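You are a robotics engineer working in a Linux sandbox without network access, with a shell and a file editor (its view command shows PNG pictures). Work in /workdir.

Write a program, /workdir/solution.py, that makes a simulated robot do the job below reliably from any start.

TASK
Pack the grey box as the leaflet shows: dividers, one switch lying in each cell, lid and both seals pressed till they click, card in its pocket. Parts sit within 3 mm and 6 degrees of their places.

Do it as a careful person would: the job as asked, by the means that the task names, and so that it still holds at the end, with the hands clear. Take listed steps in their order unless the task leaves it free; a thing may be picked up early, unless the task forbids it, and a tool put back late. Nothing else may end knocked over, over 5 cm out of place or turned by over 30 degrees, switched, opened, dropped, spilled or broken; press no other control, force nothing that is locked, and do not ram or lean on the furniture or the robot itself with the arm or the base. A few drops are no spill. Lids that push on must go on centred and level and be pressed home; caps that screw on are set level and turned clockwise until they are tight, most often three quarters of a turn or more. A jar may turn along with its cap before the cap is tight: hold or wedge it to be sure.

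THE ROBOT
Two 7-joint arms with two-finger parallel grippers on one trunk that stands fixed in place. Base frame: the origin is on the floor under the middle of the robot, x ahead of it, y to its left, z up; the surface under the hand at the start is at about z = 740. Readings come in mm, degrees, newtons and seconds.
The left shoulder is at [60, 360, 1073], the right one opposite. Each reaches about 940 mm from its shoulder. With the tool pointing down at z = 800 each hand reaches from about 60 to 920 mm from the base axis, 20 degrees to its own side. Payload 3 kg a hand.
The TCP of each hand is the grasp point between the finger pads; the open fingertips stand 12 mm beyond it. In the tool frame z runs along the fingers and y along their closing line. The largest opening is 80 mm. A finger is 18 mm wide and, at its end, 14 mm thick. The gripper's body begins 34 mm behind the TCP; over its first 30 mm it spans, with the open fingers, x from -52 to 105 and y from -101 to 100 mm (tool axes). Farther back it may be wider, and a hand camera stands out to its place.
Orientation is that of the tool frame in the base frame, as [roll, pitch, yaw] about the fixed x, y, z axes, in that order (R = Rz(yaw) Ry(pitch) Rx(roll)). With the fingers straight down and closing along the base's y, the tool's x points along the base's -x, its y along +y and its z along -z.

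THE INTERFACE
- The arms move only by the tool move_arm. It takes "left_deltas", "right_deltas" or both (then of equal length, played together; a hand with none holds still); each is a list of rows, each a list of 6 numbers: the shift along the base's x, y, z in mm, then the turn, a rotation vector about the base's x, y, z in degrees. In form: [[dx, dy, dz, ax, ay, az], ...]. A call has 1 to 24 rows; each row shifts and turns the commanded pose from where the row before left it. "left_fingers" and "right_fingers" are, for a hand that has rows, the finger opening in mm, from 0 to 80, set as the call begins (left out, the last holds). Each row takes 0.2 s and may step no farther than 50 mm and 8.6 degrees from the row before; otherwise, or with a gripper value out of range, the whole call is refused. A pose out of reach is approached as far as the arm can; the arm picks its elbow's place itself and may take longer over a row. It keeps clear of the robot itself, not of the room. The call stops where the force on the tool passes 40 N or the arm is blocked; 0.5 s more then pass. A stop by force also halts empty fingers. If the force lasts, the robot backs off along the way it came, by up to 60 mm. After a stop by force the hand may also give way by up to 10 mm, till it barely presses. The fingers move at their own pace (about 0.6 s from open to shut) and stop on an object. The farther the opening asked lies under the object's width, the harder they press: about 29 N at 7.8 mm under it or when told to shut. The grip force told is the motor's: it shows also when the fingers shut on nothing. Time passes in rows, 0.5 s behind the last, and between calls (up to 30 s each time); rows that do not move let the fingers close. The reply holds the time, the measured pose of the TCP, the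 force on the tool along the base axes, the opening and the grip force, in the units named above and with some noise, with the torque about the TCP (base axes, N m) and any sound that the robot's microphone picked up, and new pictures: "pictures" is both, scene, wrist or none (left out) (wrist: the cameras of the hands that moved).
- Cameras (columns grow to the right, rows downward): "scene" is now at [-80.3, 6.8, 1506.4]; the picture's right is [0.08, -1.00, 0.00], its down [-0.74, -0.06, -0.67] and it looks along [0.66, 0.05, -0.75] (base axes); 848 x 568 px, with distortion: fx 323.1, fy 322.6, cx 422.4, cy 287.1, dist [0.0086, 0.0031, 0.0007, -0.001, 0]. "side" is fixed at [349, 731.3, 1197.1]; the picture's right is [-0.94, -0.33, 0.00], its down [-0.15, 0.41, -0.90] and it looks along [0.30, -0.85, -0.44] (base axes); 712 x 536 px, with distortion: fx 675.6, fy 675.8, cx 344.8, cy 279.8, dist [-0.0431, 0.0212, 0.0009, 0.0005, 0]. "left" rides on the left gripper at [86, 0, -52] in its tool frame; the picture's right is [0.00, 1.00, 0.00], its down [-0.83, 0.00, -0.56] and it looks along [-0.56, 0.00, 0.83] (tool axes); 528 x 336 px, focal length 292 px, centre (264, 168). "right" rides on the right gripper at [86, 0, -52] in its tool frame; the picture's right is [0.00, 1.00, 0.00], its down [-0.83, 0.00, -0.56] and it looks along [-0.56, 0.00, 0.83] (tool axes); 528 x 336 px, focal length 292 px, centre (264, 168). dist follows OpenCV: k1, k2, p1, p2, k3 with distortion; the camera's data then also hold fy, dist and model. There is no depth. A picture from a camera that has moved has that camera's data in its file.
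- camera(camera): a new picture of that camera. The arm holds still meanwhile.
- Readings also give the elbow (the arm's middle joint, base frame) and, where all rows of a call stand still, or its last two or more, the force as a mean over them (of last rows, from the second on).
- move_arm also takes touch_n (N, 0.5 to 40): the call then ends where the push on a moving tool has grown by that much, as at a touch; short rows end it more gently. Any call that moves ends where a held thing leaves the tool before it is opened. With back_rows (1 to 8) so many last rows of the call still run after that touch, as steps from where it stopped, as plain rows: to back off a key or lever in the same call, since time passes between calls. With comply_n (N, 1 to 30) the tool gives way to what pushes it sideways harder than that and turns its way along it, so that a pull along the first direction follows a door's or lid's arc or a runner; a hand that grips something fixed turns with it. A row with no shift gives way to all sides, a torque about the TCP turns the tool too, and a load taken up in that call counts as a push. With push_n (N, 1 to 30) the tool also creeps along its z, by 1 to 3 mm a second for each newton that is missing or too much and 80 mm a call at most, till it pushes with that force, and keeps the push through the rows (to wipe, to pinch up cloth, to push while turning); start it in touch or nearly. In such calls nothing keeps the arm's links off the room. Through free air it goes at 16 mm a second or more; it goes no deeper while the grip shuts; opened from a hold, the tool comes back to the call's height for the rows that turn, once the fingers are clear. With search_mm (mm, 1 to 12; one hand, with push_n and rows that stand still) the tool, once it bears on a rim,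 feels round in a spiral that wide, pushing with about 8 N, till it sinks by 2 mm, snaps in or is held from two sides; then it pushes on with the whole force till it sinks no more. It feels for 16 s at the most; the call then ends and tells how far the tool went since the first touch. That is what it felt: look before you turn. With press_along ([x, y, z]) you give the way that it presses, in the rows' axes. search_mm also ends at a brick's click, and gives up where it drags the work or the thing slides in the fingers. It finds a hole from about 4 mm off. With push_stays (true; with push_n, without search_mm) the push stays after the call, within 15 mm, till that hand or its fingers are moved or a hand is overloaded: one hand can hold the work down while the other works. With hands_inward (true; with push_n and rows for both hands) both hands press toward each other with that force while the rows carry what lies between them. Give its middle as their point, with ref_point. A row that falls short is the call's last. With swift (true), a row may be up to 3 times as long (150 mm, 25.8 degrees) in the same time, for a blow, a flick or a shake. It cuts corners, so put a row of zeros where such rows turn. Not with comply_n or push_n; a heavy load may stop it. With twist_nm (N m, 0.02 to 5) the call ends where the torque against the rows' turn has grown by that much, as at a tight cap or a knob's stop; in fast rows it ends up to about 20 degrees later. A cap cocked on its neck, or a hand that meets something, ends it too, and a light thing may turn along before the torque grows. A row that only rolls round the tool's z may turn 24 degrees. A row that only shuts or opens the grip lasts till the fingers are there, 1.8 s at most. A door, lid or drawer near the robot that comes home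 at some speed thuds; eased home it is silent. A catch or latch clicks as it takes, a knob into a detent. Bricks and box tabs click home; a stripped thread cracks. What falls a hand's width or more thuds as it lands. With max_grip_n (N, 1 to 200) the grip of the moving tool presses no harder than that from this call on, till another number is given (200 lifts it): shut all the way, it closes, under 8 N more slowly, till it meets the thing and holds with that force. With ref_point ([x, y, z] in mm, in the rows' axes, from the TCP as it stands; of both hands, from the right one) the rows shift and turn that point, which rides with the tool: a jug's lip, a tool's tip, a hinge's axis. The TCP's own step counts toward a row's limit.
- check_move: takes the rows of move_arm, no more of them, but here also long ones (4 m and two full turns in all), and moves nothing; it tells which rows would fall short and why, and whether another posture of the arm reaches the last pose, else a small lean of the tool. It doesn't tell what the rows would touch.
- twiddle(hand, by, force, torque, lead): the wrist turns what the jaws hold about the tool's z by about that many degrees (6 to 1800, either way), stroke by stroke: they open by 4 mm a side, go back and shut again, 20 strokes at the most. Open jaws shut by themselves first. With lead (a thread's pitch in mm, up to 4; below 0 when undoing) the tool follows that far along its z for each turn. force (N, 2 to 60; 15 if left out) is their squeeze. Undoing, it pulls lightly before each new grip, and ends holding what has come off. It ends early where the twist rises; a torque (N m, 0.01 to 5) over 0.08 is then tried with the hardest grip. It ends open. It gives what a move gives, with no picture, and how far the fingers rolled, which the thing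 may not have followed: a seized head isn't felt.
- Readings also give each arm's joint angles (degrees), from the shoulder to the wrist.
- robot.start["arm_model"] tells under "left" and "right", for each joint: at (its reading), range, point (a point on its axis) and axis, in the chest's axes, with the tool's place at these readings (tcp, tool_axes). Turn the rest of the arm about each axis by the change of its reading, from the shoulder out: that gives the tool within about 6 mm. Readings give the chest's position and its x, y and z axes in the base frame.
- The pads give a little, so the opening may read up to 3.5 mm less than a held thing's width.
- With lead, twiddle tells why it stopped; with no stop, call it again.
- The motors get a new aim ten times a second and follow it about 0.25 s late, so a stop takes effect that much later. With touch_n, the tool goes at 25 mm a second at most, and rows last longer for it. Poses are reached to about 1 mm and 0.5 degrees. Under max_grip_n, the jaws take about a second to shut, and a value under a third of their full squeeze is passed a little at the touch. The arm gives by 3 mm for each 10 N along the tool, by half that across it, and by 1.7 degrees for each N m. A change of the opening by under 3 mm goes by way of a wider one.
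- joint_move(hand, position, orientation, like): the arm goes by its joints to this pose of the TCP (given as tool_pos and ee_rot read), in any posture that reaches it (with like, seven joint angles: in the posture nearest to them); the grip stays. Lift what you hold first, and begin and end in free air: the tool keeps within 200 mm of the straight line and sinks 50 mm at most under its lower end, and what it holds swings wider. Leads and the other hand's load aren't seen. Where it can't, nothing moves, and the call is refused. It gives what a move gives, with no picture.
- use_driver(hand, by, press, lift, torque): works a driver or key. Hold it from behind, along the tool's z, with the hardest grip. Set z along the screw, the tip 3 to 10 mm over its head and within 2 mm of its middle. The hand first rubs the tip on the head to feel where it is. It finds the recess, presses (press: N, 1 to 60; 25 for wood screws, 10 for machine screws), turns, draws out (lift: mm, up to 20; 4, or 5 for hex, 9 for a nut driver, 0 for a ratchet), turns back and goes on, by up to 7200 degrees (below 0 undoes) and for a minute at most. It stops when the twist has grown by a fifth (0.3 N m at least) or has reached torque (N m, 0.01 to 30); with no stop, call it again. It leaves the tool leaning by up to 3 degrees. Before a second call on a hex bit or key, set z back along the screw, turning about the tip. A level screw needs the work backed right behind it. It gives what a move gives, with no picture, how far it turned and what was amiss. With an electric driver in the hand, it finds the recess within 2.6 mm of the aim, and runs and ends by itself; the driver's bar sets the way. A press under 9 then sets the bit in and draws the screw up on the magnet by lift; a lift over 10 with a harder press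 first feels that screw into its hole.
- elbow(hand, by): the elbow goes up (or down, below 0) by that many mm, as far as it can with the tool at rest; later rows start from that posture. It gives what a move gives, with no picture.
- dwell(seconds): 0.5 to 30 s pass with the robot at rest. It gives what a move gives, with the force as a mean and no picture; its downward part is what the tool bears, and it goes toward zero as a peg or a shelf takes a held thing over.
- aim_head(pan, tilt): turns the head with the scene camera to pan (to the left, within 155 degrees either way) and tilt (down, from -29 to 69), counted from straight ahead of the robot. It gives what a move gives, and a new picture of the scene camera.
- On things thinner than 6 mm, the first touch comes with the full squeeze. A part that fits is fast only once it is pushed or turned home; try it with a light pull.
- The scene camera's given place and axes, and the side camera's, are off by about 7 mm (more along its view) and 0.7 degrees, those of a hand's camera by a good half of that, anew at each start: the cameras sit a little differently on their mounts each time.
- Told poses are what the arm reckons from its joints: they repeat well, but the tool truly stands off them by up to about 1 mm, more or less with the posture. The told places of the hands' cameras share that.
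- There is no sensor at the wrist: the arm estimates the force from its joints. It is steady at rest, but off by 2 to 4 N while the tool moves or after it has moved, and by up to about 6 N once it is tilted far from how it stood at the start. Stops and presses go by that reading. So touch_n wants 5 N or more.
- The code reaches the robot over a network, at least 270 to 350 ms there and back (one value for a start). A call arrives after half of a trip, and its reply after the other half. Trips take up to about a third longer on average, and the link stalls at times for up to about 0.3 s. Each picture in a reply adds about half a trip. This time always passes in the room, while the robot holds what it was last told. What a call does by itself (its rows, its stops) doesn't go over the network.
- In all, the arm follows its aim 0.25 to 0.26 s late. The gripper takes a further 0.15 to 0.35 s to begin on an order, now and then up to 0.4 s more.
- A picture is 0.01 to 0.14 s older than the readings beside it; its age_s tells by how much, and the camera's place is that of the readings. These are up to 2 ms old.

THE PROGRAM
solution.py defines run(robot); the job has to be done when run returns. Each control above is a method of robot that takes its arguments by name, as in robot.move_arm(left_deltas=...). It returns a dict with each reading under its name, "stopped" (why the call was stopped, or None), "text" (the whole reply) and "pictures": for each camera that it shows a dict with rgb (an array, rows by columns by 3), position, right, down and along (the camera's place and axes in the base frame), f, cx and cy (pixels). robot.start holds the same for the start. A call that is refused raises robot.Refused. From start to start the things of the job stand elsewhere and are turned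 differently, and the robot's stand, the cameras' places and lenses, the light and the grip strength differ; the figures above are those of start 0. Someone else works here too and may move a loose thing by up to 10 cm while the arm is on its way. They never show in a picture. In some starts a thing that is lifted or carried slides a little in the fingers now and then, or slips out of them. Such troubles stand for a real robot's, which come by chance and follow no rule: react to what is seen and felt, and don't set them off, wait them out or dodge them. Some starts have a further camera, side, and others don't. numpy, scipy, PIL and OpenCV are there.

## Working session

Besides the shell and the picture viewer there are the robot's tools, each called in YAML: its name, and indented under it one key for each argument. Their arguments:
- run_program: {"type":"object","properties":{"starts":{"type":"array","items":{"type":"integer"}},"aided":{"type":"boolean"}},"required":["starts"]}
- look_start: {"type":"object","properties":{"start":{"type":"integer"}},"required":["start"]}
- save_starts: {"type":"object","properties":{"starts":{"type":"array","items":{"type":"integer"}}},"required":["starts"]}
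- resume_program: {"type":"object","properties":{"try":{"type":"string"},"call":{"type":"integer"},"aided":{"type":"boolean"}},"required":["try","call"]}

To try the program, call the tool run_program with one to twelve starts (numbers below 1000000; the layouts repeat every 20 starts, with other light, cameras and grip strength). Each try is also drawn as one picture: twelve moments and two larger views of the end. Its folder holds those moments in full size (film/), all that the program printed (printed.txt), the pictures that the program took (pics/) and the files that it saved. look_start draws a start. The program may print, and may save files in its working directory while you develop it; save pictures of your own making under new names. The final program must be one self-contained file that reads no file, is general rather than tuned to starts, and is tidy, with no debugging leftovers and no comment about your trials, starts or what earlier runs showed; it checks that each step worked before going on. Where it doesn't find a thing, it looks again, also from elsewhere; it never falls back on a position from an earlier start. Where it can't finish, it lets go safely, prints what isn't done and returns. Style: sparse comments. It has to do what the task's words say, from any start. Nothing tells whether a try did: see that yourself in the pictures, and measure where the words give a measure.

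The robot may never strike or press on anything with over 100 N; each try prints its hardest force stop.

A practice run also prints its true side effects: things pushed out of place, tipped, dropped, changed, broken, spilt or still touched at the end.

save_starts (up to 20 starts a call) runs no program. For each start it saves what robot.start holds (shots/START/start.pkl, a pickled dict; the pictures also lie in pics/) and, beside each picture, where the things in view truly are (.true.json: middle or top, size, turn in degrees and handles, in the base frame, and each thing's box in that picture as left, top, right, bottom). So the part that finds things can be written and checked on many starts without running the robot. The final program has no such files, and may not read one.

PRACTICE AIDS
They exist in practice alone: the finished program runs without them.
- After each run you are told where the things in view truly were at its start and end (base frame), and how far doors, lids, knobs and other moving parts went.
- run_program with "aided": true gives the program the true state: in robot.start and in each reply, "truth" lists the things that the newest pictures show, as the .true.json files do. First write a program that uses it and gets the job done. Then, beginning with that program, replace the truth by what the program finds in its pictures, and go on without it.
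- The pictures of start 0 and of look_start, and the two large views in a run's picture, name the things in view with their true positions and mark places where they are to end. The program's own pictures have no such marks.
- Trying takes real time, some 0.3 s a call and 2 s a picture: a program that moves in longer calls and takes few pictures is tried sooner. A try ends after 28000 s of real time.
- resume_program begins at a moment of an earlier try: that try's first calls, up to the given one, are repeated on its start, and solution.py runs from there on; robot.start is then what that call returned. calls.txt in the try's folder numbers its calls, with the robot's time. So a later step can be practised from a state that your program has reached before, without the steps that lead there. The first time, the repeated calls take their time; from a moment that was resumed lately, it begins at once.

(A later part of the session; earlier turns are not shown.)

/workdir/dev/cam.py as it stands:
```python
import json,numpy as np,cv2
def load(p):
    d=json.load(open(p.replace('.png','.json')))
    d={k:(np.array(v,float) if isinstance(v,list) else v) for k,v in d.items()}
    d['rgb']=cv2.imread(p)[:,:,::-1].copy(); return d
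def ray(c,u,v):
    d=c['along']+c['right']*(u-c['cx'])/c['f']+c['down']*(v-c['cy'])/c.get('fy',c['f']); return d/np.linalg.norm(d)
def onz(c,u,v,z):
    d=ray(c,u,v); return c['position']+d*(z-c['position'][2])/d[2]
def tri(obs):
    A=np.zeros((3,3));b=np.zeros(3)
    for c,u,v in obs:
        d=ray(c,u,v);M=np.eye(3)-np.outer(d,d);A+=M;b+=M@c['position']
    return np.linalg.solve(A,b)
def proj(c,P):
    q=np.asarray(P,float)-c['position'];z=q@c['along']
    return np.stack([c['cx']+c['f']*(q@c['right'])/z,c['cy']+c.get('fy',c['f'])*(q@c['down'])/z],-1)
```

```bash
cd /workdir && cat src/c_vision.py src/d_arm.py
```

```text
# ---------------------------------------------------------------- seeing

def ramp(values, zero, one):
    return np.clip((values - zero) / (one - zero), 0, 1)


def paints_of(rgb):
    """How much each pixel looks like each paint, from 0 to 1."""
    rgb = cv2.GaussianBlur(rgb, (0, 0), 0.7)
    logs = np.log(rgb + 8)
    green, blue = logs[..., 1] - logs[..., 0], logs[..., 2] - logs[..., 0]
    light = rgb.mean(2)
    table = ramp(blue, 0.3, 0.45) * ramp(blue - green, -0.08, 0)
    bright = (table > 0.9) & (light > 0.5 * np.median(light))
    light /= np.median(light[bright] if bright.mean() > 0.05 else light)
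    plain = ramp(abs(blue), 0.42, 0.27) * ramp(abs(green), 0.3, 0.2)
    return {'blue': table * ramp(light, 0.35, 0.5),
            'black': ramp(light, 0.6, 0.4),
            'white': plain * ramp(light, 0.6, 1.1),
            'pale': plain * ramp(light, 0.6, 1.1),
            'grey': plain * ramp(light, 0.2, 0.35) * ramp(light, 1.7, 1.3),
            'yellow': ramp(blue - green, -0.25, -0.45) * ramp(abs(green + 0.25), 0.35, 0.25),
            'red': ramp(green, -0.35, -0.55) * ramp(blue, -0.3, -0.5) * ramp(blue - green, -0.5, -0.3),
            'pink': ramp(green, -0.12, -0.27) * ramp(blue - green, -0.06, 0.03) * ramp(blue, -0.75, -0.55)}


def sample(image, pixels, outside=0.0, how=cv2.INTER_LINEAR):
    return cv2.remap(image, pixels.astype(np.float32), None, how, borderValue=outside)


class View:
    """A picture of a hand's camera."""

    def __init__(self, arm, picture):
        self.arm, self.opening = arm, arm.opening
        self.focal, self.centre = picture['f'], np.array([picture['cx'], picture['cy']]) - 0.5
        axes = Rotation.from_matrix(np.c_[picture['right'], picture['down'], picture['along']]).as_matrix()
        self.tool = arm.pose.copy()
        self.tool[:3, :3] = axes @ MOUNT[:3, :3].T
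        rgb = picture['rgb'].astype(np.float32)
        self.size = np.array(rgb.shape[1::-1])
        self.colours = cv2.GaussianBlur(cv2.cvtColor(rgb, cv2.COLOR_RGB2YCrCb), (0, 0), 0.6)
        self.paints = paints_of(rgb)
        self.fingers = (finger_shape(self.opening), self.tool)

    @property
    def camera(self):
        return self.tool @ self.arm.mount

    @property
    def eye(self):
        return self.camera[:3, 3]

    def lens(self, points):
        return points[..., :2] / np.maximum(points[..., 2:], 1) * self.focal + self.centre

    def project(self, points):
        return self.lens(apply(inv(self.camera), points))

    def onto(self, points, height):
        """Where the lines of sight through the points meet a level plane."""
        rays = points - self.eye
        return self.eye + rays * (height - self.eye[2]) / np.minimum(rays[..., 2:], -1)

    def shows(self, points, border=4):
        pixels = self.project(points)
        return ((pixels > border) & (pixels < self.size - border)).all(-1)

    def covered(self, bodies, grow=7):
        mask = np.zeros(self.size[::-1], np.uint8)
        for shape, pose in bodies:
            for solid in shape.solids:
                fill(mask, self.project(apply(pose, solid.corners)), 1)
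        return cv2.dilate(mask, np.ones((grow, grow))) > 0


def fill(image, points, value):
    cv2.fillConvexPoly(image, cv2.convexHull(np.int32(np.clip(points, -4000, 4000) * 8)), value, shift=3)


def matches(view, shape, poses, radius, blinds):
    """Slides the painted outline of a shape over the picture. Gives (score, pose) for the best places."""
    middle = apply(poses[0], shape.middle)
    cell = max(shape.radius / 22, radius / 150)
    outlines = []
    for pose in poses:
        solids = sorted(shape.solids, key=lambda s: -norm(apply(pose, s.corners.mean(0)) - view.eye))
        outlines.append([(s.paint, (view.onto(apply(pose, s.corners), middle[2]) - middle)[:, :2] / cell) for s in solids])
    half = min(int(max(abs(points).max() for outline in outlines for _, points in outline)), 60) + 5
    span = int(radius / cell) + 1
    ticks = np.arange(-half - span, half + span + 1) * cell
    pixels = view.project(middle + np.dstack([*np.meshgrid(ticks, ticks), np.zeros((len(ticks),) * 2)]))
    hidden = view.covered([view.fingers, *blinds], 3)
    names = sorted({s.paint for s in shape.solids})
    seen = [sample(np.where(hidden, 0.3, view.paints[name]), pixels, 0.3) for name in names]
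    scores = []
    for outline in outlines:
        labels = np.zeros((2 * half + 1,) * 2, np.uint8)
        for paint, points in outline:
            fill(labels, points + half, names.index(paint) + 1)
        around = cv2.dilate(labels, np.ones((7, 7))) > 0
        score = 0
        for label, image in enumerate(seen, 1):
            inside, outside = labels == label, around & (labels != label)
            weights = np.float32(inside / max(inside.sum(), 1) - outside / max(outside.sum(), 1))
            score = score + cv2.matchTemplate(image, weights, cv2.TM_CCORR) / len(names)
        scores.append(score)
    best, which = np.max(scores, 0), np.argmax(scores, 0)
    found = []
    while len(found) < 14 and best.max() > 0.25:
        row, column = np.unravel_index(best.argmax(), best.shape)
        found.append((best.max(), shift((column - span) * cell, (row - span) * cell) @ poses[which[row, column]]))
        cv2.circle(best, (int(column), int(row)), int(shape.radius / cell), 0, -1)
    return found


def search(view, shape, rest, near, radius, blinds=()):
    """Places within radius of near where the picture looks like the shape, resting on the table as given."""
    def turned(place, step):
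        spin = [0] if shape is SEAL and abs(rest[2, 2]) > 0.99 else np.arange(0, 360, step)
        centred = shift(*-apply(rest, shape.middle)[:2]) @ rest
        return [shift(place[0], place[1], view.arm.table) @ turn(z=yaw) @ centred for yaw in spin]

    found = []
    for _, rough in matches(view, shape, turned(near, 15), radius, blinds):
        found += matches(view, shape, turned(apply(rough, shape.middle), 5), shape.radius / 3, blinds)[:1]
    return sorted(found, key=lambda entry: -entry[0])


class Fit:
    """Moves a shape until its edges lie on those of a picture.

    spread is how far the pose may be off, as shifts and turns in the axes of frame.
    support is the share of the shape's visible edges that the picture bears out.
    """

    def __init__(self, view, shape, pose, spread, blinds=(), frame=None):
        self.view, self.shape, self.blinds = view, shape, blinds
        frame = shift(*apply(pose, shape.middle)) if frame is None else frame
        self.moved = lambda x: frame @ nudge(x) @ inv(frame) @ pose
        self.spread, self.x = np.array(spread, float), np.zeros(6)
        self.pose, self.support = pose, 0.0
        dice = np.random.default_rng(0)
        for scale in (1, 0.25, 0, 0, 0):
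            if not self.trace():
                return
            self.x += self.leap(dice, scale) if scale else self.polish()
            self.pose = self.moved(self.x)
        if self.trace():
            self.snap()
            self.support = float(np.mean(self.weight * ramp(abs(self.offset), 1.6, 0.8)))

    @property
    def evidence(self):
        return self.count * (self.support - 0.35)

    def trace(self):
        view, shape = self.view, self.shape
        index = shape.edges_from(apply(inv(self.pose), view.eye))
        index = index[view.shows(apply(self.pose, shape.point[index]))]
        for blind, pose in self.blinds:
            local = inv(pose)
            index = index[~blind.hides(apply(local @ self.pose, shape.point[index]), apply(local, view.eye), 0.8)]
        self.count = len(index)
        if self.count < 12:
            return False
        self.points = shape.point[index]
        self.pixels = view.project(apply(self.pose, self.points))
        along = view.project(apply(self.pose, self.points + 0.1 * shape.tangent[index])) - self.pixels
        self.along = along / np.maximum(norm(along), 1e-9)[:, None]
        self.across = self.along[:, ::-1] * (1, -1)
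        moves = [view.project(apply(self.moved(self.x + d), self.points)) - self.pixels for d in np.eye(6) * 0.01]
        self.rates = np.sum(moves * self.across, 2).T / 0.01
        return True

    def profiles(self, reach):
        """The picture's contrast across each edge in half-pixel steps, and the same with only its peaks left."""
        steps = np.arange(-2 * reach - 1, 2 * reach + 2) / 2
        lines = self.pixels[:, None] + self.across[:, None] * steps[:, None]
        colours = sum(sample(self.view.colours, np.clip(lines + self.along[:, None] * k, 2, self.view.size - 3),
                             how=cv2.INTER_CUBIC) for k in (-1, 0, 1)) / 3
        contrast = norm(colours[:, 2:] - colours[:, :-2])
        peaks = (contrast >= np.roll(contrast, 1, 1)) & (contrast > np.roll(contrast, -1, 1))
        peaks[:, [0, -1]] = False
        return steps[1:-1], contrast, contrast * peaks

    def leap(self, dice, scale):
        """The best of many random steps, narrowed down in rounds."""
        reach = int(np.clip(1.5 * scale * np.max(abs(self.rates) @ self.spread), 4, 60))
        peaks = ramp(self.profiles(reach)[2], 3, 14)
        ranges = 3 * np.linalg.svd(self.rates * self.spread, compute_uv=False) / np.sqrt(self.count)
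        best = np.zeros((12, 6))
        for width in scale * np.array([1, 0.4, 0.15]):
            tries = np.vstack([best, np.repeat(best, 120, 0) + dice.uniform(-1.5, 1.5, (1440, 6)) * self.spread * width])
            blur = max(1.2, 1.3 * np.max((np.cumprod(ranges * width) / 1000) ** (1 / np.arange(1, 7))))
            strength = np.minimum(gaussian_filter1d(peaks, blur, axis=1) * blur * 2.5, 1)
            columns = np.clip(np.int32(2 * (tries @ self.rates.T + reach) + 0.5), 0, 4 * reach)
            score = strength[np.arange(self.count), columns].mean(1)
            best = tries[np.argsort(0.004 * norm((self.x + tries) / self.spread) ** 2 - score)[:12]]
        return best[0]

    def snap(self):
        steps, contrast, peaks = self.profiles(3)
        best = np.clip(np.argmax(np.minimum(peaks, 14) * np.exp(-steps ** 2 / 4), 1), 1, len(steps) - 2)
        before, at, after = (contrast[np.arange(self.count), best + k] for k in (-1, 0, 1))
        self.offset = steps[best] + np.clip((before - after) / np.minimum(before - 2 * at + after, -1e-6), -1, 1) / 4
        self.weight = ramp(peaks[np.arange(self.count), best], 2.5, 7)

    def polish(self):
        self.snap()
        step = np.zeros(6)
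        for _ in range(4):
            trust = self.weight / (1 + ((self.offset - self.rates @ step) / 0.5) ** 2) * min(2, 150 / self.count)
            weighted = self.rates.T * trust
            step = np.linalg.solve(weighted @ self.rates + np.diag(self.spread ** -2),
                                   weighted @ self.offset - self.x / self.spread ** 2)
        return step

    def misses(self, in_camera):
        """How far the matched edges are off, in pixels, were the shape at this pose in the camera's frame."""
        pixels = self.view.lens(apply(in_camera, self.points))
        return self.weight * (np.sum((pixels - self.pixels) * self.across, 1) - self.offset)


def calibrate(arm, fits):
    """Finds how the camera sits on the hand from views of the box and the fingers. Gives the box's pose."""
    start = shift(*fits[0].pose[:2, 3], TABLE) @ turn(z=yaw_of(fits[0].pose))
    spread = (3, 3, 6, 0.5, 0.5, 0.5, 50, 50, 3, 0.01, 0.01, 50)

    def misses(x, marks):
        seen = inv(MOUNT @ nudge(x[:6]))
        return np.concatenate([f.misses(seen @ inv(f.view.tool) @ start @ nudge(x[6:])) for f in fits]
                              + [m.misses(seen) for m in marks if m.support > 0.6] + [x / spread])

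    x = least_squares(misses, np.zeros(12), loss='soft_l1', args=([],)).x
    arm.mount = MOUNT @ nudge(x[:6])
    marks = [Fit(f.view, finger_marks(f.view.opening), f.view.tool, (0.7, 0.7, 3, 0.1, 0.1, 0.1)) for f in fits]
    note('marks', [(round(m.support, 2), m.x[:3]) for m in marks])  # dev
    x = least_squares(misses, x, loss='soft_l1', args=(marks,)).x
    x = least_squares(misses, x, loss='cauchy', args=(marks,)).x
    arm.mount, arm.table = MOUNT @ nudge(x[:6]), TABLE + x[8]
    return start @ shift(*x[6:9]) @ turn(z=x[11])


# ---------------------------------------------------------------- an arm

def upright(x, y, z, heading=0.0):
    return shift(x, y, z) @ turn(z=heading) @ DOWN


def lean_of(pose):
    """The shortest turn that takes straight down to the tool's z."""
    axis = np.cross((0, 0, -1), pose[:3, 2])
    return axis / max(norm(axis), 1e-9) * (180 - tilt_of(pose))


class Arm:
    def __init__(self, robot, side):
        self.robot, self.side = robot, side
        self.sign = 1 if side == 'left' else -1
        self.shoulder = np.array([60, 360 * self.sign, 1073])
        self.mount, self.table = MOUNT, TABLE
        self.read(robot.start)
        self.aim = self.pose

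    def read(self, reply):
        self.pose = shift(*reply[f'{self.side}_tool_pos'])
        self.pose[:3, :3] = Rotation.from_euler('xyz', reply[f'{self.side}_ee_rot'], degrees=True).as_matrix()
        self.opening = reply[f'{self.side}_opening']
        self.force = np.array(reply[f'{self.side}_wrist_force'])

    def twist(self, pose):
        """The tool's heading, counted so that the wrist can turn there, and how far that is from mid-range."""
        out = pose[:3, 3] - self.shoulder
        middle = np.degrees(np.arctan2(out[1], out[0])) - 45 * self.sign
        off = wrap(yaw_of(turn(*-lean_of(pose)) @ pose @ DOWN) - middle)
        return middle + off, abs(off)

    def rows(self, start, goal, pace=45.0, swing=8.0):
        a, b = (np.r_[pose[:3, 3], lean_of(pose), self.twist(pose)[0]] for pose in (start, goal))
        count = int(max(norm((b - a)[:3]) / pace, norm((b - a)[3:]) / swing)) + 1
        way = [shift(*p[:3]) @ turn(*p[3:6]) @ turn(z=p[6]) @ DOWN for p in np.linspace(a, b, count + 1)]
        return [step_between(p, q).tolist() for p, q in zip(way, way[1:])]

    def go(self, *goals, pace=45.0, rest=0, fingers=None, look=False, **options):
        rows = [row for a, b in zip((self.aim,) + goals, goals) for row in self.rows(a, b, pace)]
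        rows += [[0] * 6] * (rest + look)
        if fingers is not None:
            options[f'{self.side}_fingers'] = float(fingers)
        for first in range(0, len(rows), 24):
            if look and first + 24 >= len(rows):
                options['pictures'] = 'wrist'
            reply = self.robot.move_arm(**{f'{self.side}_deltas': rows[first:first + 24]}, **options)
            self.read(reply)
            if reply['stopped']:
                break
        self.aim = goals[-1] if goals else self.aim
        lag = step_between(self.aim, self.pose)
        if reply['stopped'] or norm(lag[:3]) > 2.5:
            self.aim = stepped(self.aim, lag * (1, 1, 1, 0, 0, 0))
        if norm(lag[3:]) > 1.2:
            self.aim = stepped(self.aim, lag * (0, 0, 0, 1, 1, 1))
        return reply

    def look(self, *goals, **options):
        return View(self, self.go(*goals, look=True, **options)['pictures'][self.side])

    def way(self, goal, height):
        """Up, across and down, so that the tool travels at least this high over the table."""
        level = max(self.table + height, min(self.aim[2, 3], goal[2, 3]))
        start, end = (shift(z=max(0, level - pose[2, 3])) @ pose for pose in (self.aim, goal))
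        return [start] * int(start[2, 3] > self.aim[2, 3]) + [end] * int(end[2, 3] > goal[2, 3]) + [goal]

    def feel(self, *goals, force=7.0, pace=5.0):
        """A slow move that ends at a touch; tells whether it did. The next move makes up for the arm's lag."""
        touched = self.go(*goals, pace=pace, touch_n=force)['stopped'] is not None
        note('   feel', touched, step_between(goals[-1], self.pose), self.force)  # dev
        self.aim = stepped(self.aim, step_between(self.aim, self.pose) * (0.5, 0.5, 0.5, 0, 0, 0))
        return touched

    def grip(self, opening):
        self.go(rest=1, fingers=opening)
        return self.opening

    def press(self, force, seconds=1.0, **options):
        reply = self.go(rest=int(seconds * 5), push_n=force, press_along=[0, 0, -1], **options)
        note('   press', self.pose[:3, 3], self.force, reply['stopped'])  # dev
        return reply

    def park(self):
        place = upright(360, 480 * self.sign, TABLE + 270)
        if norm(step_between(self.aim, place)) > 5:
            self.go(*self.way(place, 130))

    def strain(self, pose):
        """A cost that grows toward the end of the arm's reach and of the wrist's turn."""
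        axis = pose[:3, 2]
        flange = pose[:3, 3] - 207 * axis - self.shoulder
        along = flange @ axis
        stretch = np.hypot(along, norm(flange - along * axis) - 88)
        twist = self.twist(pose)[1]
        if not 240 < stretch < 700 or twist > 157:
            return np.inf
        return 6 * ramp(stretch, 620, 700) ** 2 + 3 * ramp(twist, 100, 157) ** 2 + stretch / 500

    def reaches(self, *goals):
        rows = [row for a, b in zip((self.aim,) + goals, goals) for row in self.rows(a, b, 300, 80)]
        reply = self.robot.check_move(**{f'{self.side}_deltas': rows[:24]})
        note('   check', reply.get(f'{self.side} hand would fall short'))  # dev
        return f'{self.side} hand would fall short' not in reply
```

```bash
cd /workdir && cat src/e_kinds.py src/f_bench.py
```

```text
# ---------------------------------------------------------------- how the parts are held

def grips(point, headings, pitches, cost=0.0):
    return [(shift(*point) @ turn(z=heading) @ DOWN @ turn(y=pitch) @ shift(z=-6), cost + abs(pitch) / 6)
            for heading in headings for pitch in pitches]


class Kind:
    """grasps are tool poses in the part's frame, each with a cost; width is what lies between the pads."""

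    def __init__(self, name, shape, width, grasps):
        self.name, self.shape, self.width, self.grasps = name, shape, width, grasps


PITCHES = (0, 10, -10, 20, -20, 30, -30)
SHORT_DIVIDER = Kind('short divider', SHORT, 3, grips((-16, 0, 24), [0], PITCHES[:5]) + grips((16, 0, 24), [180], PITCHES[:5]))
LONG_DIVIDER = Kind('long divider', LONG, 3, grips((-12, 0, 24), [0], PITCHES[:5]) + grips((12, 0, 24), [180], PITCHES[:5]))
DOOR_SWITCH = Kind('switch', SWITCH, 7.4, grips((14.5, -6.1, 19), [0], PITCHES) + grips((14.5, -6.1, 19), [180], PITCHES, 3))
BOX_LID = Kind('lid', LID, 9.5, grips((0, 0, 17), [0, 180], PITCHES[:3]))
PUSH_SEAL = Kind('seal', SEAL, 13.7, grips((0, 0, 21.5), range(0, 360, 15), PITCHES))
KANBAN = Kind('card', CARD, 2, grips((0, 0, 46), [0, 180], PITCHES[:3]))


class Part:
    def __init__(self, kind, pose):
        self.kind, self.shape, self.pose = kind, kind.shape, pose
        self.grasp = None

    @property
    def middle(self):
        return apply(self.pose, self.shape.middle)


# ---------------------------------------------------------------- what lies where

class Trouble(Exception):
    """A step did not go as it should."""


LYING = (4, 4, 0.6, 0.3, 0.3, 4)


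def hand_points(opening):
    """Points on the underside of the fingers, the gripper's body and the camera, in the tool's frame."""
    fingers = [(x, s * (opening / 2 + y), z) for s in (1, -1) for x in (-9, -4.5, 0, 4.5, 9)
               for y, z in ((0, TIP), (5, TIP), (10, TIP), (14.6, TIP), (18, -13), (23, -21), (28, -29))]
    body = [(x, y, -34) for x in (-32, -16, 0, 16, 32) for y in np.linspace(-101, 101, 21)]
    camera = [(x, y, -34) for x in np.linspace(-52, 105, 17) for y in (-28, -14, 0, 14, 28)]
    return np.array(fingers), np.array(body + camera)


class Bench:
    """The box, the loose parts and the free table, as the hands' cameras have seen them."""

    CELL, CORNER = 2.0, np.array([100.0, -620.0])

    def __init__(self, arms):
        self.arms = arms
        self.box = None
        self.loose, self.packed = [], []
        self.ground = np.dstack(np.meshgrid(np.arange(500), np.arange(620))) * self.CELL + self.CORNER
        self.free = np.zeros(self.ground.shape[:2], bool)

    def bodies(self, but=None):
        known = [(part.shape, part.pose) for part in self.loose if part is not but]
        known += [(shape, self.box @ place) for shape, place in self.packed if shape is not but]
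        return known + [(BOX, self.box)] * (but is not BOX)

    def use(self, arm):
        for other in self.arms:
            if other is not arm:
                other.park()

    def overlook(self, arm, x, y, height=300, heading=0.0, **options):
        """A picture from high up that has the given point of the table near its middle."""
        self.use(arm)
        pose = shift(x, y, TABLE + height - 52) @ turn(z=heading) @ shift(86 - 0.55 * height) @ DOWN
        for _ in range(40):
            if arm.strain(pose) < 8:
                break
            out = (pose[:3, 3] - arm.shoulder)[:2]
            pose = shift(*out / norm(out) * 15 * np.sign(500 - norm(out))) @ pose
        return arm.look(*arm.way(pose, 130), **options)

    def spot(self, view, shape, rest, near, radius, blinds=()):
        """The fits of all things of this shape that the view shows, best first."""
        found = []
        tilt = 3 if shape is CARD else 0.5
        spread = (shape.radius / 20 + 1,) * 2 + (shape.radius / 25, tilt, tilt, 4)
        for score, pose in search(view, shape, rest, near, radius, blinds):
            if score > 0.35:
                ways = (pose, pose @ turn(z=180)) if shape is BOX else (pose,)
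                fit = max((Fit(view, shape, way, spread, [view.fingers, *blinds]) for way in ways), key=lambda f: f.evidence)
                found.append((fit.support + score / 2, fit))
        return [fit for merit, fit in sorted(found, key=lambda entry: -entry[0]) if merit > 1.08]

    def find_box(self, **options):
        for x, y in ((610, -50), (520, -50), (720, -50), (600, 150), (600, -250)):
            view = self.overlook(self.arms[y < 0], x, y, 380, **options)
            fits = self.spot(view, BOX, np.eye(4), (x, y), 300)
            if fits:
                self.box = shift(*view.onto(fits[0].pose[:3, 3], TABLE)) @ turn(z=yaw_of(fits[0].pose))
                return
        raise Trouble('the box was not found')

    def calibrate(self, arm):
        self.use(arm)
        fits = []
        for heading, height in ((0, 120), (-75, 140), (-150, 130), (-110, 120), (-35, 140), (40, 130)):
            pose = upright(*self.box[:2, 3], TABLE + height, heading * arm.sign)
            while arm.strain(pose) > 9:
                pose = shift(-10, 5 * arm.sign) @ pose
            view = arm.look(*arm.way(pose, 120), fingers=80)
            fit = Fit(view, BOX, self.box, (9, 9, 7, 0.4, 0.4, 1.5), [view.fingers])
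            fit = Fit(view, BOX, fit.pose, (3, 3, 3, 0.5, 0.5, 0.5), [view.fingers])
            note('calib', fit.support, six_of(fit.pose), fit=fit)  # dev
            if fit.support > 0.65:
                fits.append(fit)
            else:
                fits = []
                self.find_box()
            if len(fits) == 3:
                self.box = calibrate(arm, fits)
                note('mount', six_of(inv(MOUNT) @ arm.mount), six_of(self.box))  # dev
                return [f.view for f in fits]
        raise Trouble('the box could not be measured')

    def survey(self):
        self.find_box()
        views = []
        for arm in self.arms[::-1]:
            views += self.calibrate(arm)
            x, y = self.box[:2, 3] + (0, 20 + 160 * arm.sign)
            views += [self.overlook(arm, x + ahead, y) for ahead in (110, -20, -150)]
        for view in views:
            for kind in (BOX_LID, KANBAN, DOOR_SWITCH, PUSH_SEAL):
                self.discover(view, kind)
        for card in self.parts(KANBAN):
            self.read_rack(views, card)
        for view in views:
            self.mark_free(view)

    def parts(self, kind):
        return [part for part in self.loose if part.kind is kind]

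    def discover(self, view, kind):
        """Adds the parts of this kind that the view shows and that are not yet known."""
        near = view.onto(apply(view.camera, (0, 0, 100)), TABLE)
        for fit in self.spot(view, kind.shape, shift(z=3 * (kind is KANBAN)), near, 1.1 * (view.eye[2] - TABLE), self.bodies()):
            part = Part(kind, fit.pose)
            if all(norm(part.middle - other.middle) > kind.shape.radius for other in self.parts(kind)):
                note('found', kind.name, fit.support, six_of(fit.pose), fit=fit)  # dev
                self.loose.append(part)

    def read_rack(self, views, card):
        """The dividers stand in a row behind the card."""
        heading = wrap(yaw_of(card.pose) - yaw_of(self.box), 180) + yaw_of(self.box)
        card.pose = shift(*card.middle[:2], TABLE + 3) @ turn(z=heading)
        for kind, behind in ((SHORT_DIVIDER, 35), (SHORT_DIVIDER, 69), (LONG_DIVIDER, 103)):
            pose = card.pose @ shift(y=behind)
            fits = [Fit(view, kind.shape, pose, (4, 4, 0.5, 0.3, 0.3, 2), [view.fingers, *self.bodies()])
                    for view in views if view.shows(apply(pose, kind.shape.corners)).all()]
            best = max(fits, key=lambda f: f.support * np.sqrt(f.count), default=None)
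            note('rack', [(round(f.support, 2), f.count) for f in fits], fit=best)  # dev
            if best and best.support > 0.6:
                self.loose.append(Part(kind, best.pose))

    def mark_free(self, view):
        yellow = np.uint8(view.paints['yellow'] > 0.5)
        clear = np.uint8((view.paints['blue'] > 0.5) | view.covered(self.bodies()))
        shown = np.uint8(~view.covered([view.fingers]))
        pixels = view.project(np.insert(self.ground, 2, TABLE, axis=2))
        clear, yellow = (sample(mask * shown, pixels, how=cv2.INTER_NEAREST) for mask in (clear, yellow))
        tape = yellow & ~cv2.dilate(cv2.erode(yellow, np.ones((11, 11))), np.ones((17, 17)))
        self.free |= cv2.morphologyEx(clear | tape, cv2.MORPH_CLOSE, np.ones((5, 5))) > 0

    def heights(self, but=None):
        """A map of how high things stand. What was never seen free is clutter, or at the back a sloping leaflet."""
        x = self.ground[..., 0]
        foot = np.max(x * cv2.morphologyEx(np.uint8(self.free), cv2.MORPH_OPEN, np.ones((9, 9))), axis=1)
        foot = np.maximum(foot, np.median(foot[foot > 0]) - 50)[:, None]
        heights = np.float32(np.where(x > foot, np.minimum(1.75 * (x - foot), 270), 45 * ~self.free))
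        solids = [apply(pose, solid.corners) for shape, pose in self.bodies(but) for solid in shape.solids]
        for corners in sorted(solids, key=lambda c: c[:, 2].max()):
            fill(heights, (corners[:, :2] - self.CORNER) / self.CELL, corners[:, 2].max() - TABLE)
        return heights

    def crowding(self, but=None):
        """Gives a function that tells as a cost how near some points come to the things on the table."""
        heights = self.heights(but)
        layers = np.array([cv2.dilate(heights, cv2.getStructuringElement(cv2.MORPH_ELLIPSE, (size, size)))
                           for size in (1, 3, 5, 9)])

        def cost(points):
            column, row = np.clip(np.int32((points[:, :2] - self.CORNER) / self.CELL + 0.5), 0,
                                  np.array(heights.shape[::-1]) - 1).T
            depths = np.max(layers[:, row, column] + TABLE - points[:, 2], axis=1)
            return ramp(depths, -1.5, 0) @ (40, 10, 3, 1) + max(depths[0], 0)

        return cost

    def track(self, view, part):
        """Measures a loose part anew; tells whether it is still about where it was."""
        blinds = [view.fingers, *self.bodies(part)]
        fit = Fit(view, part.shape, part.pose, (4, 4, 0.6, 1.5, 1.5, 3), blinds)
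        note('track', part.kind.name, fit.support, fit.count, fit.x, fit=fit)  # dev
        if fit.support > 0.65:
            part.pose = fit.pose
        return fit.support > 0.65

    def track_box(self, view):
        fit = Fit(view, BOX, self.box, (3, 3, 1, 0.15, 0.15, 1.5), [view.fingers, *self.bodies(BOX)])
        note('box', fit.support, fit.count, fit.x, fit=fit)  # dev
        if fit.support > 0.6:
            self.box = shift(*apply(fit.pose, (0, 0, 40)) - (0, 0, 40)) @ turn(z=yaw_of(fit.pose))
        return fit.support > 0.6
```

```bash
cd /workdir && cat src/g_task.py dev/logger.py dev/restore.py dev/ed.py dev/x1.py
```

```text
# ---------------------------------------------------------------- the job

CARRY = 62


def raised(pose, by):
    return shift(z=by) @ pose


class Packer:
    def __init__(self, robot):
        self.arms = [Arm(robot, 'left'), Arm(robot, 'right')]
        self.bench = Bench(self.arms)

    def plans(self, part, goals):
        """Ways to take a part to one of the goal poses, as (cost, arm, grasp, goal), cheapest first."""
        crowding = self.bench.crowding(part)
        fingers, body = hand_points(part.kind.width + 10)
        found = []
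        for grasp, cost in part.kind.grasps:
            pick = part.pose @ grasp
            cost += crowding(apply(pick, np.vstack([fingers, body])))
            for arm in self.arms:
                first = cost + arm.strain(pick)
                if first < np.inf:
                    ends = [(arm.strain(goal @ grasp) + crowding(apply(goal @ grasp, body)), k) for k, goal in enumerate(goals)]
                    last, k = min(ends)
                    found.append((first + last, arm, grasp, k))
        return sorted((plan for plan in found if plan[0] < np.inf), key=lambda plan: plan[0])

    def pick(self, arm, part, grasp):
        bench = self.bench
        bench.use(arm)
        view = arm.look(*arm.way(raised(part.pose @ grasp, 70), 90), fingers=80)
        if not bench.track(view, part):
            raise Trouble('moved')
        bench.mark_free(view)
        arm.go(raised(part.pose @ grasp, 50), fingers=part.kind.width + 10, rest=2)
        if arm.feel(raised(part.pose @ grasp, 15)) or arm.feel(part.pose @ grasp):
            raise Trouble('touched')
        opening = arm.grip(0)
        note('   grip', opening, arm.force)  # dev
        if abs(opening - part.kind.width + 0.5) > 1.3:
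            raise Trouble('missed')
        part.grasp = inv(part.pose) @ arm.pose
        arm.go(raised(arm.aim, 20), pace=7)

    def measure(self, view, part):
        fit = Fit(view, part.shape, view.tool @ inv(part.grasp), (1, 0.5, 0.3, 0.3, 1, 0.3), [view.fingers], view.tool @ shift(z=6))
        note('held', part.kind.name, fit.support, fit.count, fit.x, view.opening, fit=fit)  # dev
        if fit.support < 0.5:
            raise Trouble('lost')
        part.pose, part.grasp = fit.pose, inv(fit.pose) @ view.tool

    def pack(self, kind, places, insert):
        for attempt in range(3):
            try:
                return self.pack_once(kind, places, insert)
            except Trouble as trouble:
                note('TROUBLE', trouble)
                arm, part = self.busy
                arm.grip(part.kind.width + 10)
                arm.go(raised(arm.aim, 60))
                self.bench.loose.remove(part)
                self.bench.discover(self.bench.overlook(arm, *part.middle[:2], fingers=80), kind)

    def pack_once(self, kind, places, insert):
        bench = self.bench
        options = [(plan, part) for part in bench.parts(kind) for plan in self.plans(part, [bench.box @ p for p in places])[:1]]
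        (cost, arm, grasp, k), part = min(options, key=lambda o: o[0][0])
        place = places[k]
        note('PLAN', kind.name, np.array([o[0][0] for o in options]), arm.side, six_of(part.pose), lean_of(part.pose @ grasp))  # dev
        bench.use(arm)
        arm.reaches(raised(part.pose @ grasp, 70), part.pose @ grasp, raised(part.pose @ grasp, 70), raised(bench.box @ place @ grasp, 70), bench.box @ place @ grasp)
        self.busy = arm, part
        self.pick(arm, part, grasp)
        height = CARRY + grasp[2, 3]
        hover = bench.box @ place @ grasp
        hover = raised(hover, TABLE + height - hover[2, 3])
        if kind is BOX_LID:
            hover = shift(-110, 0, 30) @ hover
        view = arm.look(*arm.way(hover, height), pace=30)
        self.measure(view, part)
        bench.track_box(view)
        insert(arm, part, bench.box @ place)
        view = arm.look(raised(arm.aim, 80))
        part.pose = bench.box @ place
        bench.track_box(view)
        bench.track(view, part)
        note('DONE', six_of(inv(bench.box @ place) @ part.pose))  # dev
        bench.loose.remove(part)
        bench.packed.append((part.shape, inv(bench.box) @ part.pose))

    def lower(self, arm, part, goal, *heights):
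        for height in heights:
            if arm.feel(raised(goal @ part.grasp, height)):
                break
        return (arm.pose - goal @ part.grasp)[2, 3]

    def insert_divider(self, arm, part, goal):
        self.lower(arm, part, goal, 48, 39, 28, -3)
        arm.press(12)
        arm.grip(12)

    def insert_switch(self, arm, part, goal):
        self.lower(arm, part, goal @ shift(y=0.5), 40, 15, -0.3)
        arm.grip(arm.opening + 3.8)

    def insert_lid(self, arm, part, goal):
        arm.go(raised(goal @ part.grasp, 35))
        self.lower(arm, part, goal, 20, 10, -2)
        arm.press(25)
        arm.grip(25)

    def insert_seal(self, arm, part, goal):
        self.lower(arm, part, goal, 25, 16, -1)
        arm.press(15)
        arm.grip(25)

    def insert_card(self, arm, part, goal):
        self.lower(arm, part, goal, 40, 28, 18, -3)
        arm.grip(8)

    def work(self):
        self.bench.survey()
        for x in (-32.17, 32.17):
            self.pack(SHORT_DIVIDER, [shift(x, 0, 4) @ turn(z=yaw) for yaw in (90, -90)], self.insert_divider)
        self.pack(LONG_DIVIDER, [shift(0, 0, 4) @ turn(z=yaw) for yaw in (0,)], self.insert_divider)
        for y, x in itertools.product((28.25, -28.25), (-64.33, 0, 64.33)):
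            self.pack(DOOR_SWITCH, [shift(x, y, 4)], self.insert_switch)
        self.pack(BOX_LID, [shift(0, 0, 33) @ turn(z=yaw) for yaw in (0, 180)], self.insert_lid)
        for x in (-110, 110):
            self.pack(PUSH_SEAL, [shift(x, 0, 24.5) @ turn(z=yaw) for yaw in range(0, 360, 15)], self.insert_seal)
        self.pack(KANBAN, [shift(0, -66.4, 3)], self.insert_card)


def run(robot):
    Packer(robot).work()


# ---- development only
import pickle, time, traceback
np.set_printoptions(precision=2, suppress=True, linewidth=220)
LOG = []; FITS = []; NOTES = []
def note(*a, fit=None):
    NOTES.append(f'{len(LOG) - 1} ' + ' '.join(f'{x:.2f}' if isinstance(x, float) else str(x) for x in a))
    if fit is not None:
        name = [k for k, v in globals().items() if v is fit.shape]
        FITS.append((fit.view.call, name[0] if name else None, fit.pose, fit.view.arm.mount, NOTES[-1]))
_vinit = View.__init__
def _vi(self, arm, picture):
    _vinit(self, arm, picture); self.call = len(LOG) - 1
View.__init__ = _vi
STATES = {}; _P = []
_pinit = Packer.__init__
def _pi(self, robot): _pinit(self, robot); _P.append(self)
Packer.__init__ = _pi
def _name(x): return [k for k, v in globals().items() if v is x and k.isupper()][0]
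def _snapshot():
    if _P:
        P = _P[0]; b = P.bench; dump = lambda L: [(_name(p.kind), {k: v for k, v in vars(p).items() if k not in ('kind', 'shape')}) for p in L]
        STATES[len(LOG) - 1] = dict(box=b.box, arms=[(a.mount, a.table, a.aim) for a in P.arms], loose=dump(b.loose), packed=dump(b.packed))
class Logged:
    def __init__(self, robot):
        self._r = robot; self.start = robot.start; self.Refused = robot.Refused
        self._keep('start', {}, robot.start)
    def _keep(self, name, kw, out):
        o = dict(out)
        o['pictures'] = {k: {**v, 'rgb': cv2.imencode('.png', v['rgb'])[1]} for k, v in (out.get('pictures') or {}).items()}
        LOG.append((name, kw, o))
        extra = {k: v for k, v in out.items() if k not in self.start and k != 'truth' and 'mean force' not in k and 'joints allow' not in k and 'stopped in' not in k}
        if name != 'check_move' and (extra or out.get('stopped')): note('   !!', (out.get('stopped') or '').replace('the force on the tool changed by as much as was asked; the commanded pose now lies on the row\'s line, as far along as the tool got', 'touch'), extra or '')
    def __getattr__(self, name):
        def call(**kw):
            _snapshot()
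            out = getattr(self._r, name)(**kw); self._keep(name, kw, out); return out
        return call
_run = run
def run(robot):
    t = time.process_time()
    try:
        _run(Logged(robot))
    except Exception:
        print(traceback.format_exc()[-700:])
    finally:
        _snapshot(); pickle.dump((STATES, _P and _P[0].bench.free), open('states.pkl', 'wb'))
        pickle.dump((LOG, FITS), open('log.pkl', 'wb')); open('notes.txt', 'w').write('\n'.join(NOTES) + '\n')
        print('cpu %.0f s, calls %d' % (time.process_time() - t, len(LOG)))


def restore(P, d, call):
    S, free = pickle.load(open(f'/workdir/runs/{d}/states.pkl', 'rb')); s = S[call]; b = P.bench; b.box = s['box']; b.free = free
    for a, t in zip(P.arms, s['arms']): a.mount, a.table, a.aim = t
    def part(k, v):
        p = Part(globals()[k], None); vars(p).update(v); return p
    b.loose, b.packed = ([part(*x) for x in s[key]] for key in ('loose', 'packed'))
    return P
def _run(robot): experiment(restore(Packer(robot), *RESUME))
import re
def sub(f,a,b):
    p='/workdir/src/'+f; s=open(p).read(); assert s.count(a)==1,(f,a,s.count(a)); open(p,'w').write(s.replace(a,b))
def redef(f,name,text):
    """replace a def/class (any indent) by text"""
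    p='/workdir/src/'+f; L=open(p).read().split('\n')
    I=[i for i,l in enumerate(L) if re.match(r'\s*(def|class) '+name+r'\b',l)]; assert len(I)==1,(name,I)
    i=I[0]; ind=len(L[i])-len(L[i].lstrip()); j=i+1
    while j<len(L) and (not L[j].strip() or len(L[j])-len(L[j].lstrip())>ind): j+=1
    while not L[j-1].strip(): j-=1
    new=text.strip('\n').split('\n') if text.strip() else []
    if not new:
        while not L[i-1].strip(): i-=1
    open(p,'w').write('\n'.join(L[:i]+new+L[j:]))
def _run(robot):
    P = Packer(robot); a = P.arms[0]; b = P.bench
    F = [f for f in pickle.load(open('/workdir/runs/010_start8/log.pkl', 'rb'))[1] if f[0] == 70]
    a.mount = F[0][3]; b.box = F[1][2]; b.box = shift(*b.box[:3, 3]) @ turn(z=yaw_of(b.box))
    part = Part(DOOR_SWITCH, F[0][2]); part.grasp = DOOR_SWITCH.grasps[0][0]; b.loose = [part]
    b.packed = [(SHORT, shift(x, 0, 4) @ turn(z=90)) for x in (-32, 32)] + [(LONG, shift(z=4))]
    def at(y, h): return b.box @ shift(-64.33, 28.25 + y, 4 + h) @ part.grasp
    def see(tag):
        v = a.look(); part.pose = a.pose @ inv(part.grasp); b.track_box(v); t = six_of(inv(b.box) @ a.pose)[:3]
        note(tag, 'tool in box', t, 'open', a.opening, 'room', t[1] - 1.5 - a.opening / 2, 'at tool z', t[2] - 36, 'box', b.box[:2, 3], a.force)
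    def at(y, h, r): return b.box @ shift(-64.33, y - 2.4, 4 + h) @ turn(x=-r) @ shift(y=2.4) @ part.grasp
    for y, r, o in ((28.25, 6, 10.5), (28.25, 6, 10.5), (-28.25, 6, 10.5), (-28.25, 6, 10.5), (-28.25, 9, 10.5), (-28.25, 13, 12)):
        a.go(raised(a.aim, 775 + 38 - a.aim[2, 3]), at(y, 45, 0), pace=15); a.feel(at(y, 20, r)); a.feel(at(y, 0, r)); see(f'{y} {r} before')
        a.grip(o); see('after')
        v = a.look(a.aim @ shift(z=-12), at(y, 60, 0), pace=10); part.pose = b.box @ shift(-64.33, y, 4); b.track_box(v); b.track(v, part)
        note('RES', six_of(inv(b.box @ shift(-64.33, y, 4)) @ part.pose), [(t['centre'], t['yaw'], t['tilt']) for t in LOG[-1][2]['truth'] if t['centre'][2] > 752 and ('finished' in t['name'] or 'grey' in t['name'])])
        part.pose = shift(*part.pose[:2, 3], 744) @ turn(z=yaw_of(part.pose))
        a.go(raised(part.pose @ part.grasp, 30), fingers=12, rest=5); a.feel(raised(part.pose @ part.grasp, 12)); a.feel(part.pose @ part.grasp); a.grip(0)
def _snapshot(): pass
```

```bash
cd /workdir && cat dev/off.py dev/show.py dev/mont.py; ls; ls runs; ls runs/012_start8; cat dev/layouts.py
```

```text
import sys,glob,pickle,json,time; sys.path.insert(0,'/workdir/dev')
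for f in sorted(glob.glob('/workdir/src/*.py')): exec(compile(open(f).read(),f,'exec'))
from mont import mont
np.set_printoptions(precision=2,suppress=True,linewidth=200)
def truth(s): return json.load(open(f'/workdir/shots/{s%20}/pics/000_scene.true.json'))['things']
def tpose(s,name):
    return [shift(*t['centre'][:2],t['foot_top_z'][0])@turn(z=t['yaw'])@shift(0,6*('grey' in name)) for t in truth(s) if name in t['name']]
class R: pass
def loadrun(d):
    LOG,FITS=pickle.load(open(f'/workdir/runs/{d}/log.pkl','rb'))
    r=R(); r.start=LOG[0][2]; arms={s:Arm(r,s) for s in('left','right')}; views={}
    class Lazy(dict):
        def __missing__(self,i):
            o=LOG[i][2]; s=[k for k in o['pictures'] if k in arms][0]; p=o['pictures'][s]; arms[s].read(o)
            rgb=cv2.imdecode(p['rgb'],1); v=View(arms[s],{**p,'rgb':rgb}); v.rgb=rgb; v.call=i; self[i]=v; return v
    idx=[i for i,(n,k,o) in enumerate(LOG) if i and o['pictures']]
    return LOG,FITS,arms,Lazy(),idx
def draw(v,objs,k=1,crop=None,txt=''):
    im=cv2.resize(v.rgb[:,:,::-1],None,fx=k,fy=k,interpolation=cv2.INTER_CUBIC)
    for sh,T in objs:
        idx=sh.edges_from(apply(inv(T),v.eye));P=apply(T,sh.point[idx])
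        for u in (v.project(P)+.5)*k-.5:
            if abs(u).max()<5000: cv2.circle(im,(int(round(u[0]*4)),int(round(u[1]*4))),2,(0,255,0),-1,cv2.LINE_AA,2)
    if crop: im=im[crop[1]*k:crop[3]*k,crop[0]*k:crop[2]*k].copy()
    cv2.putText(im,f'{v.call} {txt}',(3,12),0,0.45,(255,0,255),1)
    return im
def note(*a,fit=None): print(*[f'{x:.2f}' if isinstance(x,float) else x for x in a])
class End(BaseException): pass
class Replay:
    class Refused(Exception): pass
    def __init__(s,d,upto=10**9):
        s.LOG=pickle.load(open(f'/workdir/runs/{d}/log.pkl','rb'))[0]; s.i=0; s.upto=min(upto,len(s.LOG)-1); s.start=s.dec(0); global RP; RP=s; s.views={}
    def dec(s,i):
        o=dict(s.LOG[i][2]); o['pictures']={k:{**p,'rgb':cv2.imdecode(p['rgb'],1)} for k,p in o['pictures'].items()}; return o
    def __getattr__(s,name):
        def call(**kw):
            if s.i<s.upto and name=='check_move' and s.LOG[s.i+1][0]!=name: return {}
            s.i+=1
            while s.i<=s.upto and s.LOG[s.i][0]=='check_move'!=name: s.i+=1
            if s.i>s.upto or s.LOG[s.i][0]!=name: raise End()
            return s.dec(s.i)
        return call
RP=None
_vinit=View.__init__
def _vi(self,arm,picture):
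    _vinit(self,arm,picture); self.rgb=picture['rgb']
    if RP: self.call=RP.i; RP.views[RP.i]=self
View.__init__=_vi
def replay(d,upto=10**9,quiet=True):
    global note
    n=note
    if quiet: note=lambda *a,**k:None
    r=Replay(d,upto); P=Packer(r)
    try: P.work()
    except End: pass
    except Exception as e: print('replay ended',repr(e))
    note=n
    return P,r.views
# show.py run scale cols call...   draws logged fits
from off import *
d=sys.argv[1]; k=float(sys.argv[2]); cols=int(sys.argv[3]); LOG,FITS,arms,V,idx=loadrun(d); ims=[]
calls=[]
for a in sys.argv[4:]:
    if '-' in a: lo,hi=map(int,a.split('-')); calls+=[i for i in idx if lo<=i<=hi]
    else: calls.append(int(a))
for i in calls:
    v=V[i]; F=[f for f in FITS if f[0]==i and f[1]]
    if F: v.arm.mount=F[-1][3]
    ims.append(draw(v,[(globals()[f[1]],f[2]) for f in F],k))
mont(ims,'/workdir/pics/a.png',cols)
import sys,cv2,numpy as np
def mont(files,out,cols=3,scale=1.0,rot=False,crop=None):
    ims=[]
    for f in files:
        im=cv2.imread(f) if isinstance(f,str) else f
        if crop: im=im[crop[1]:crop[3],crop[0]:crop[2]]
        if rot: im=im[::-1,::-1]
        im=cv2.resize(im,None,fx=scale,fy=scale,interpolation=cv2.INTER_CUBIC)
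        if isinstance(f,str): cv2.putText(im,f.split('/')[-1],(3,12),0,0.45,(0,255,0),1)
        ims.append(im)
    h=max(i.shape[0] for i in ims);w=max(i.shape[1] for i in ims)
    ims=[cv2.copyMakeBorder(i,0,h-i.shape[0],0,w-i.shape[1],0) for i in ims]
    while len(ims)%cols: ims.append(np.zeros_like(ims[0]))
    cv2.imwrite(out,np.vstack([np.hstack(ims[i:i+cols]) for i in range(0,len(ims),cols)]))
if __name__=='__main__':
    mont(sys.argv[5:],sys.argv[1],int(sys.argv[2]),float(sys.argv[3]),int(sys.argv[4]))
build.sh
dev
pics
runs
shots
solution.py
src
start0
002_start4
003_start14
004_start14
005_start14
006_start9
007_start0
007_start9
008_start8
009_start8
010_start8
011_start8
012_start8
013_start8
014_start8
015_start8
016_start8
017_start8
018_start8
019_start8
calls.txt
film
film.png
log.pkl
notes.txt
pics
printed.txt
solution.py
import sys; sys.path.insert(0,'/workdir/dev')
import pickle,numpy as np,cv2
from cam import proj
from mont import mont
ims=[]
for s in range(20):
    c=pickle.load(open(f'/workdir/shots/{s}/start.pkl','rb'))['pictures']['scene']
    X,Y=np.meshgrid(np.arange(1000,200,-2.5),np.arange(480,-480,-2.5),indexing='ij')
    uv=proj(c,np.dstack([X,Y,X*0+745])).astype(np.float32)
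    im=cv2.remap(c['rgb'][:,:,::-1],uv[...,0],uv[...,1],cv2.INTER_CUBIC)
    cv2.putText(im,str(s),(3,20),0,0.7,(0,255,0),2); ims.append(im)
mont(ims,'/workdir/pics/layouts.png',5)
```

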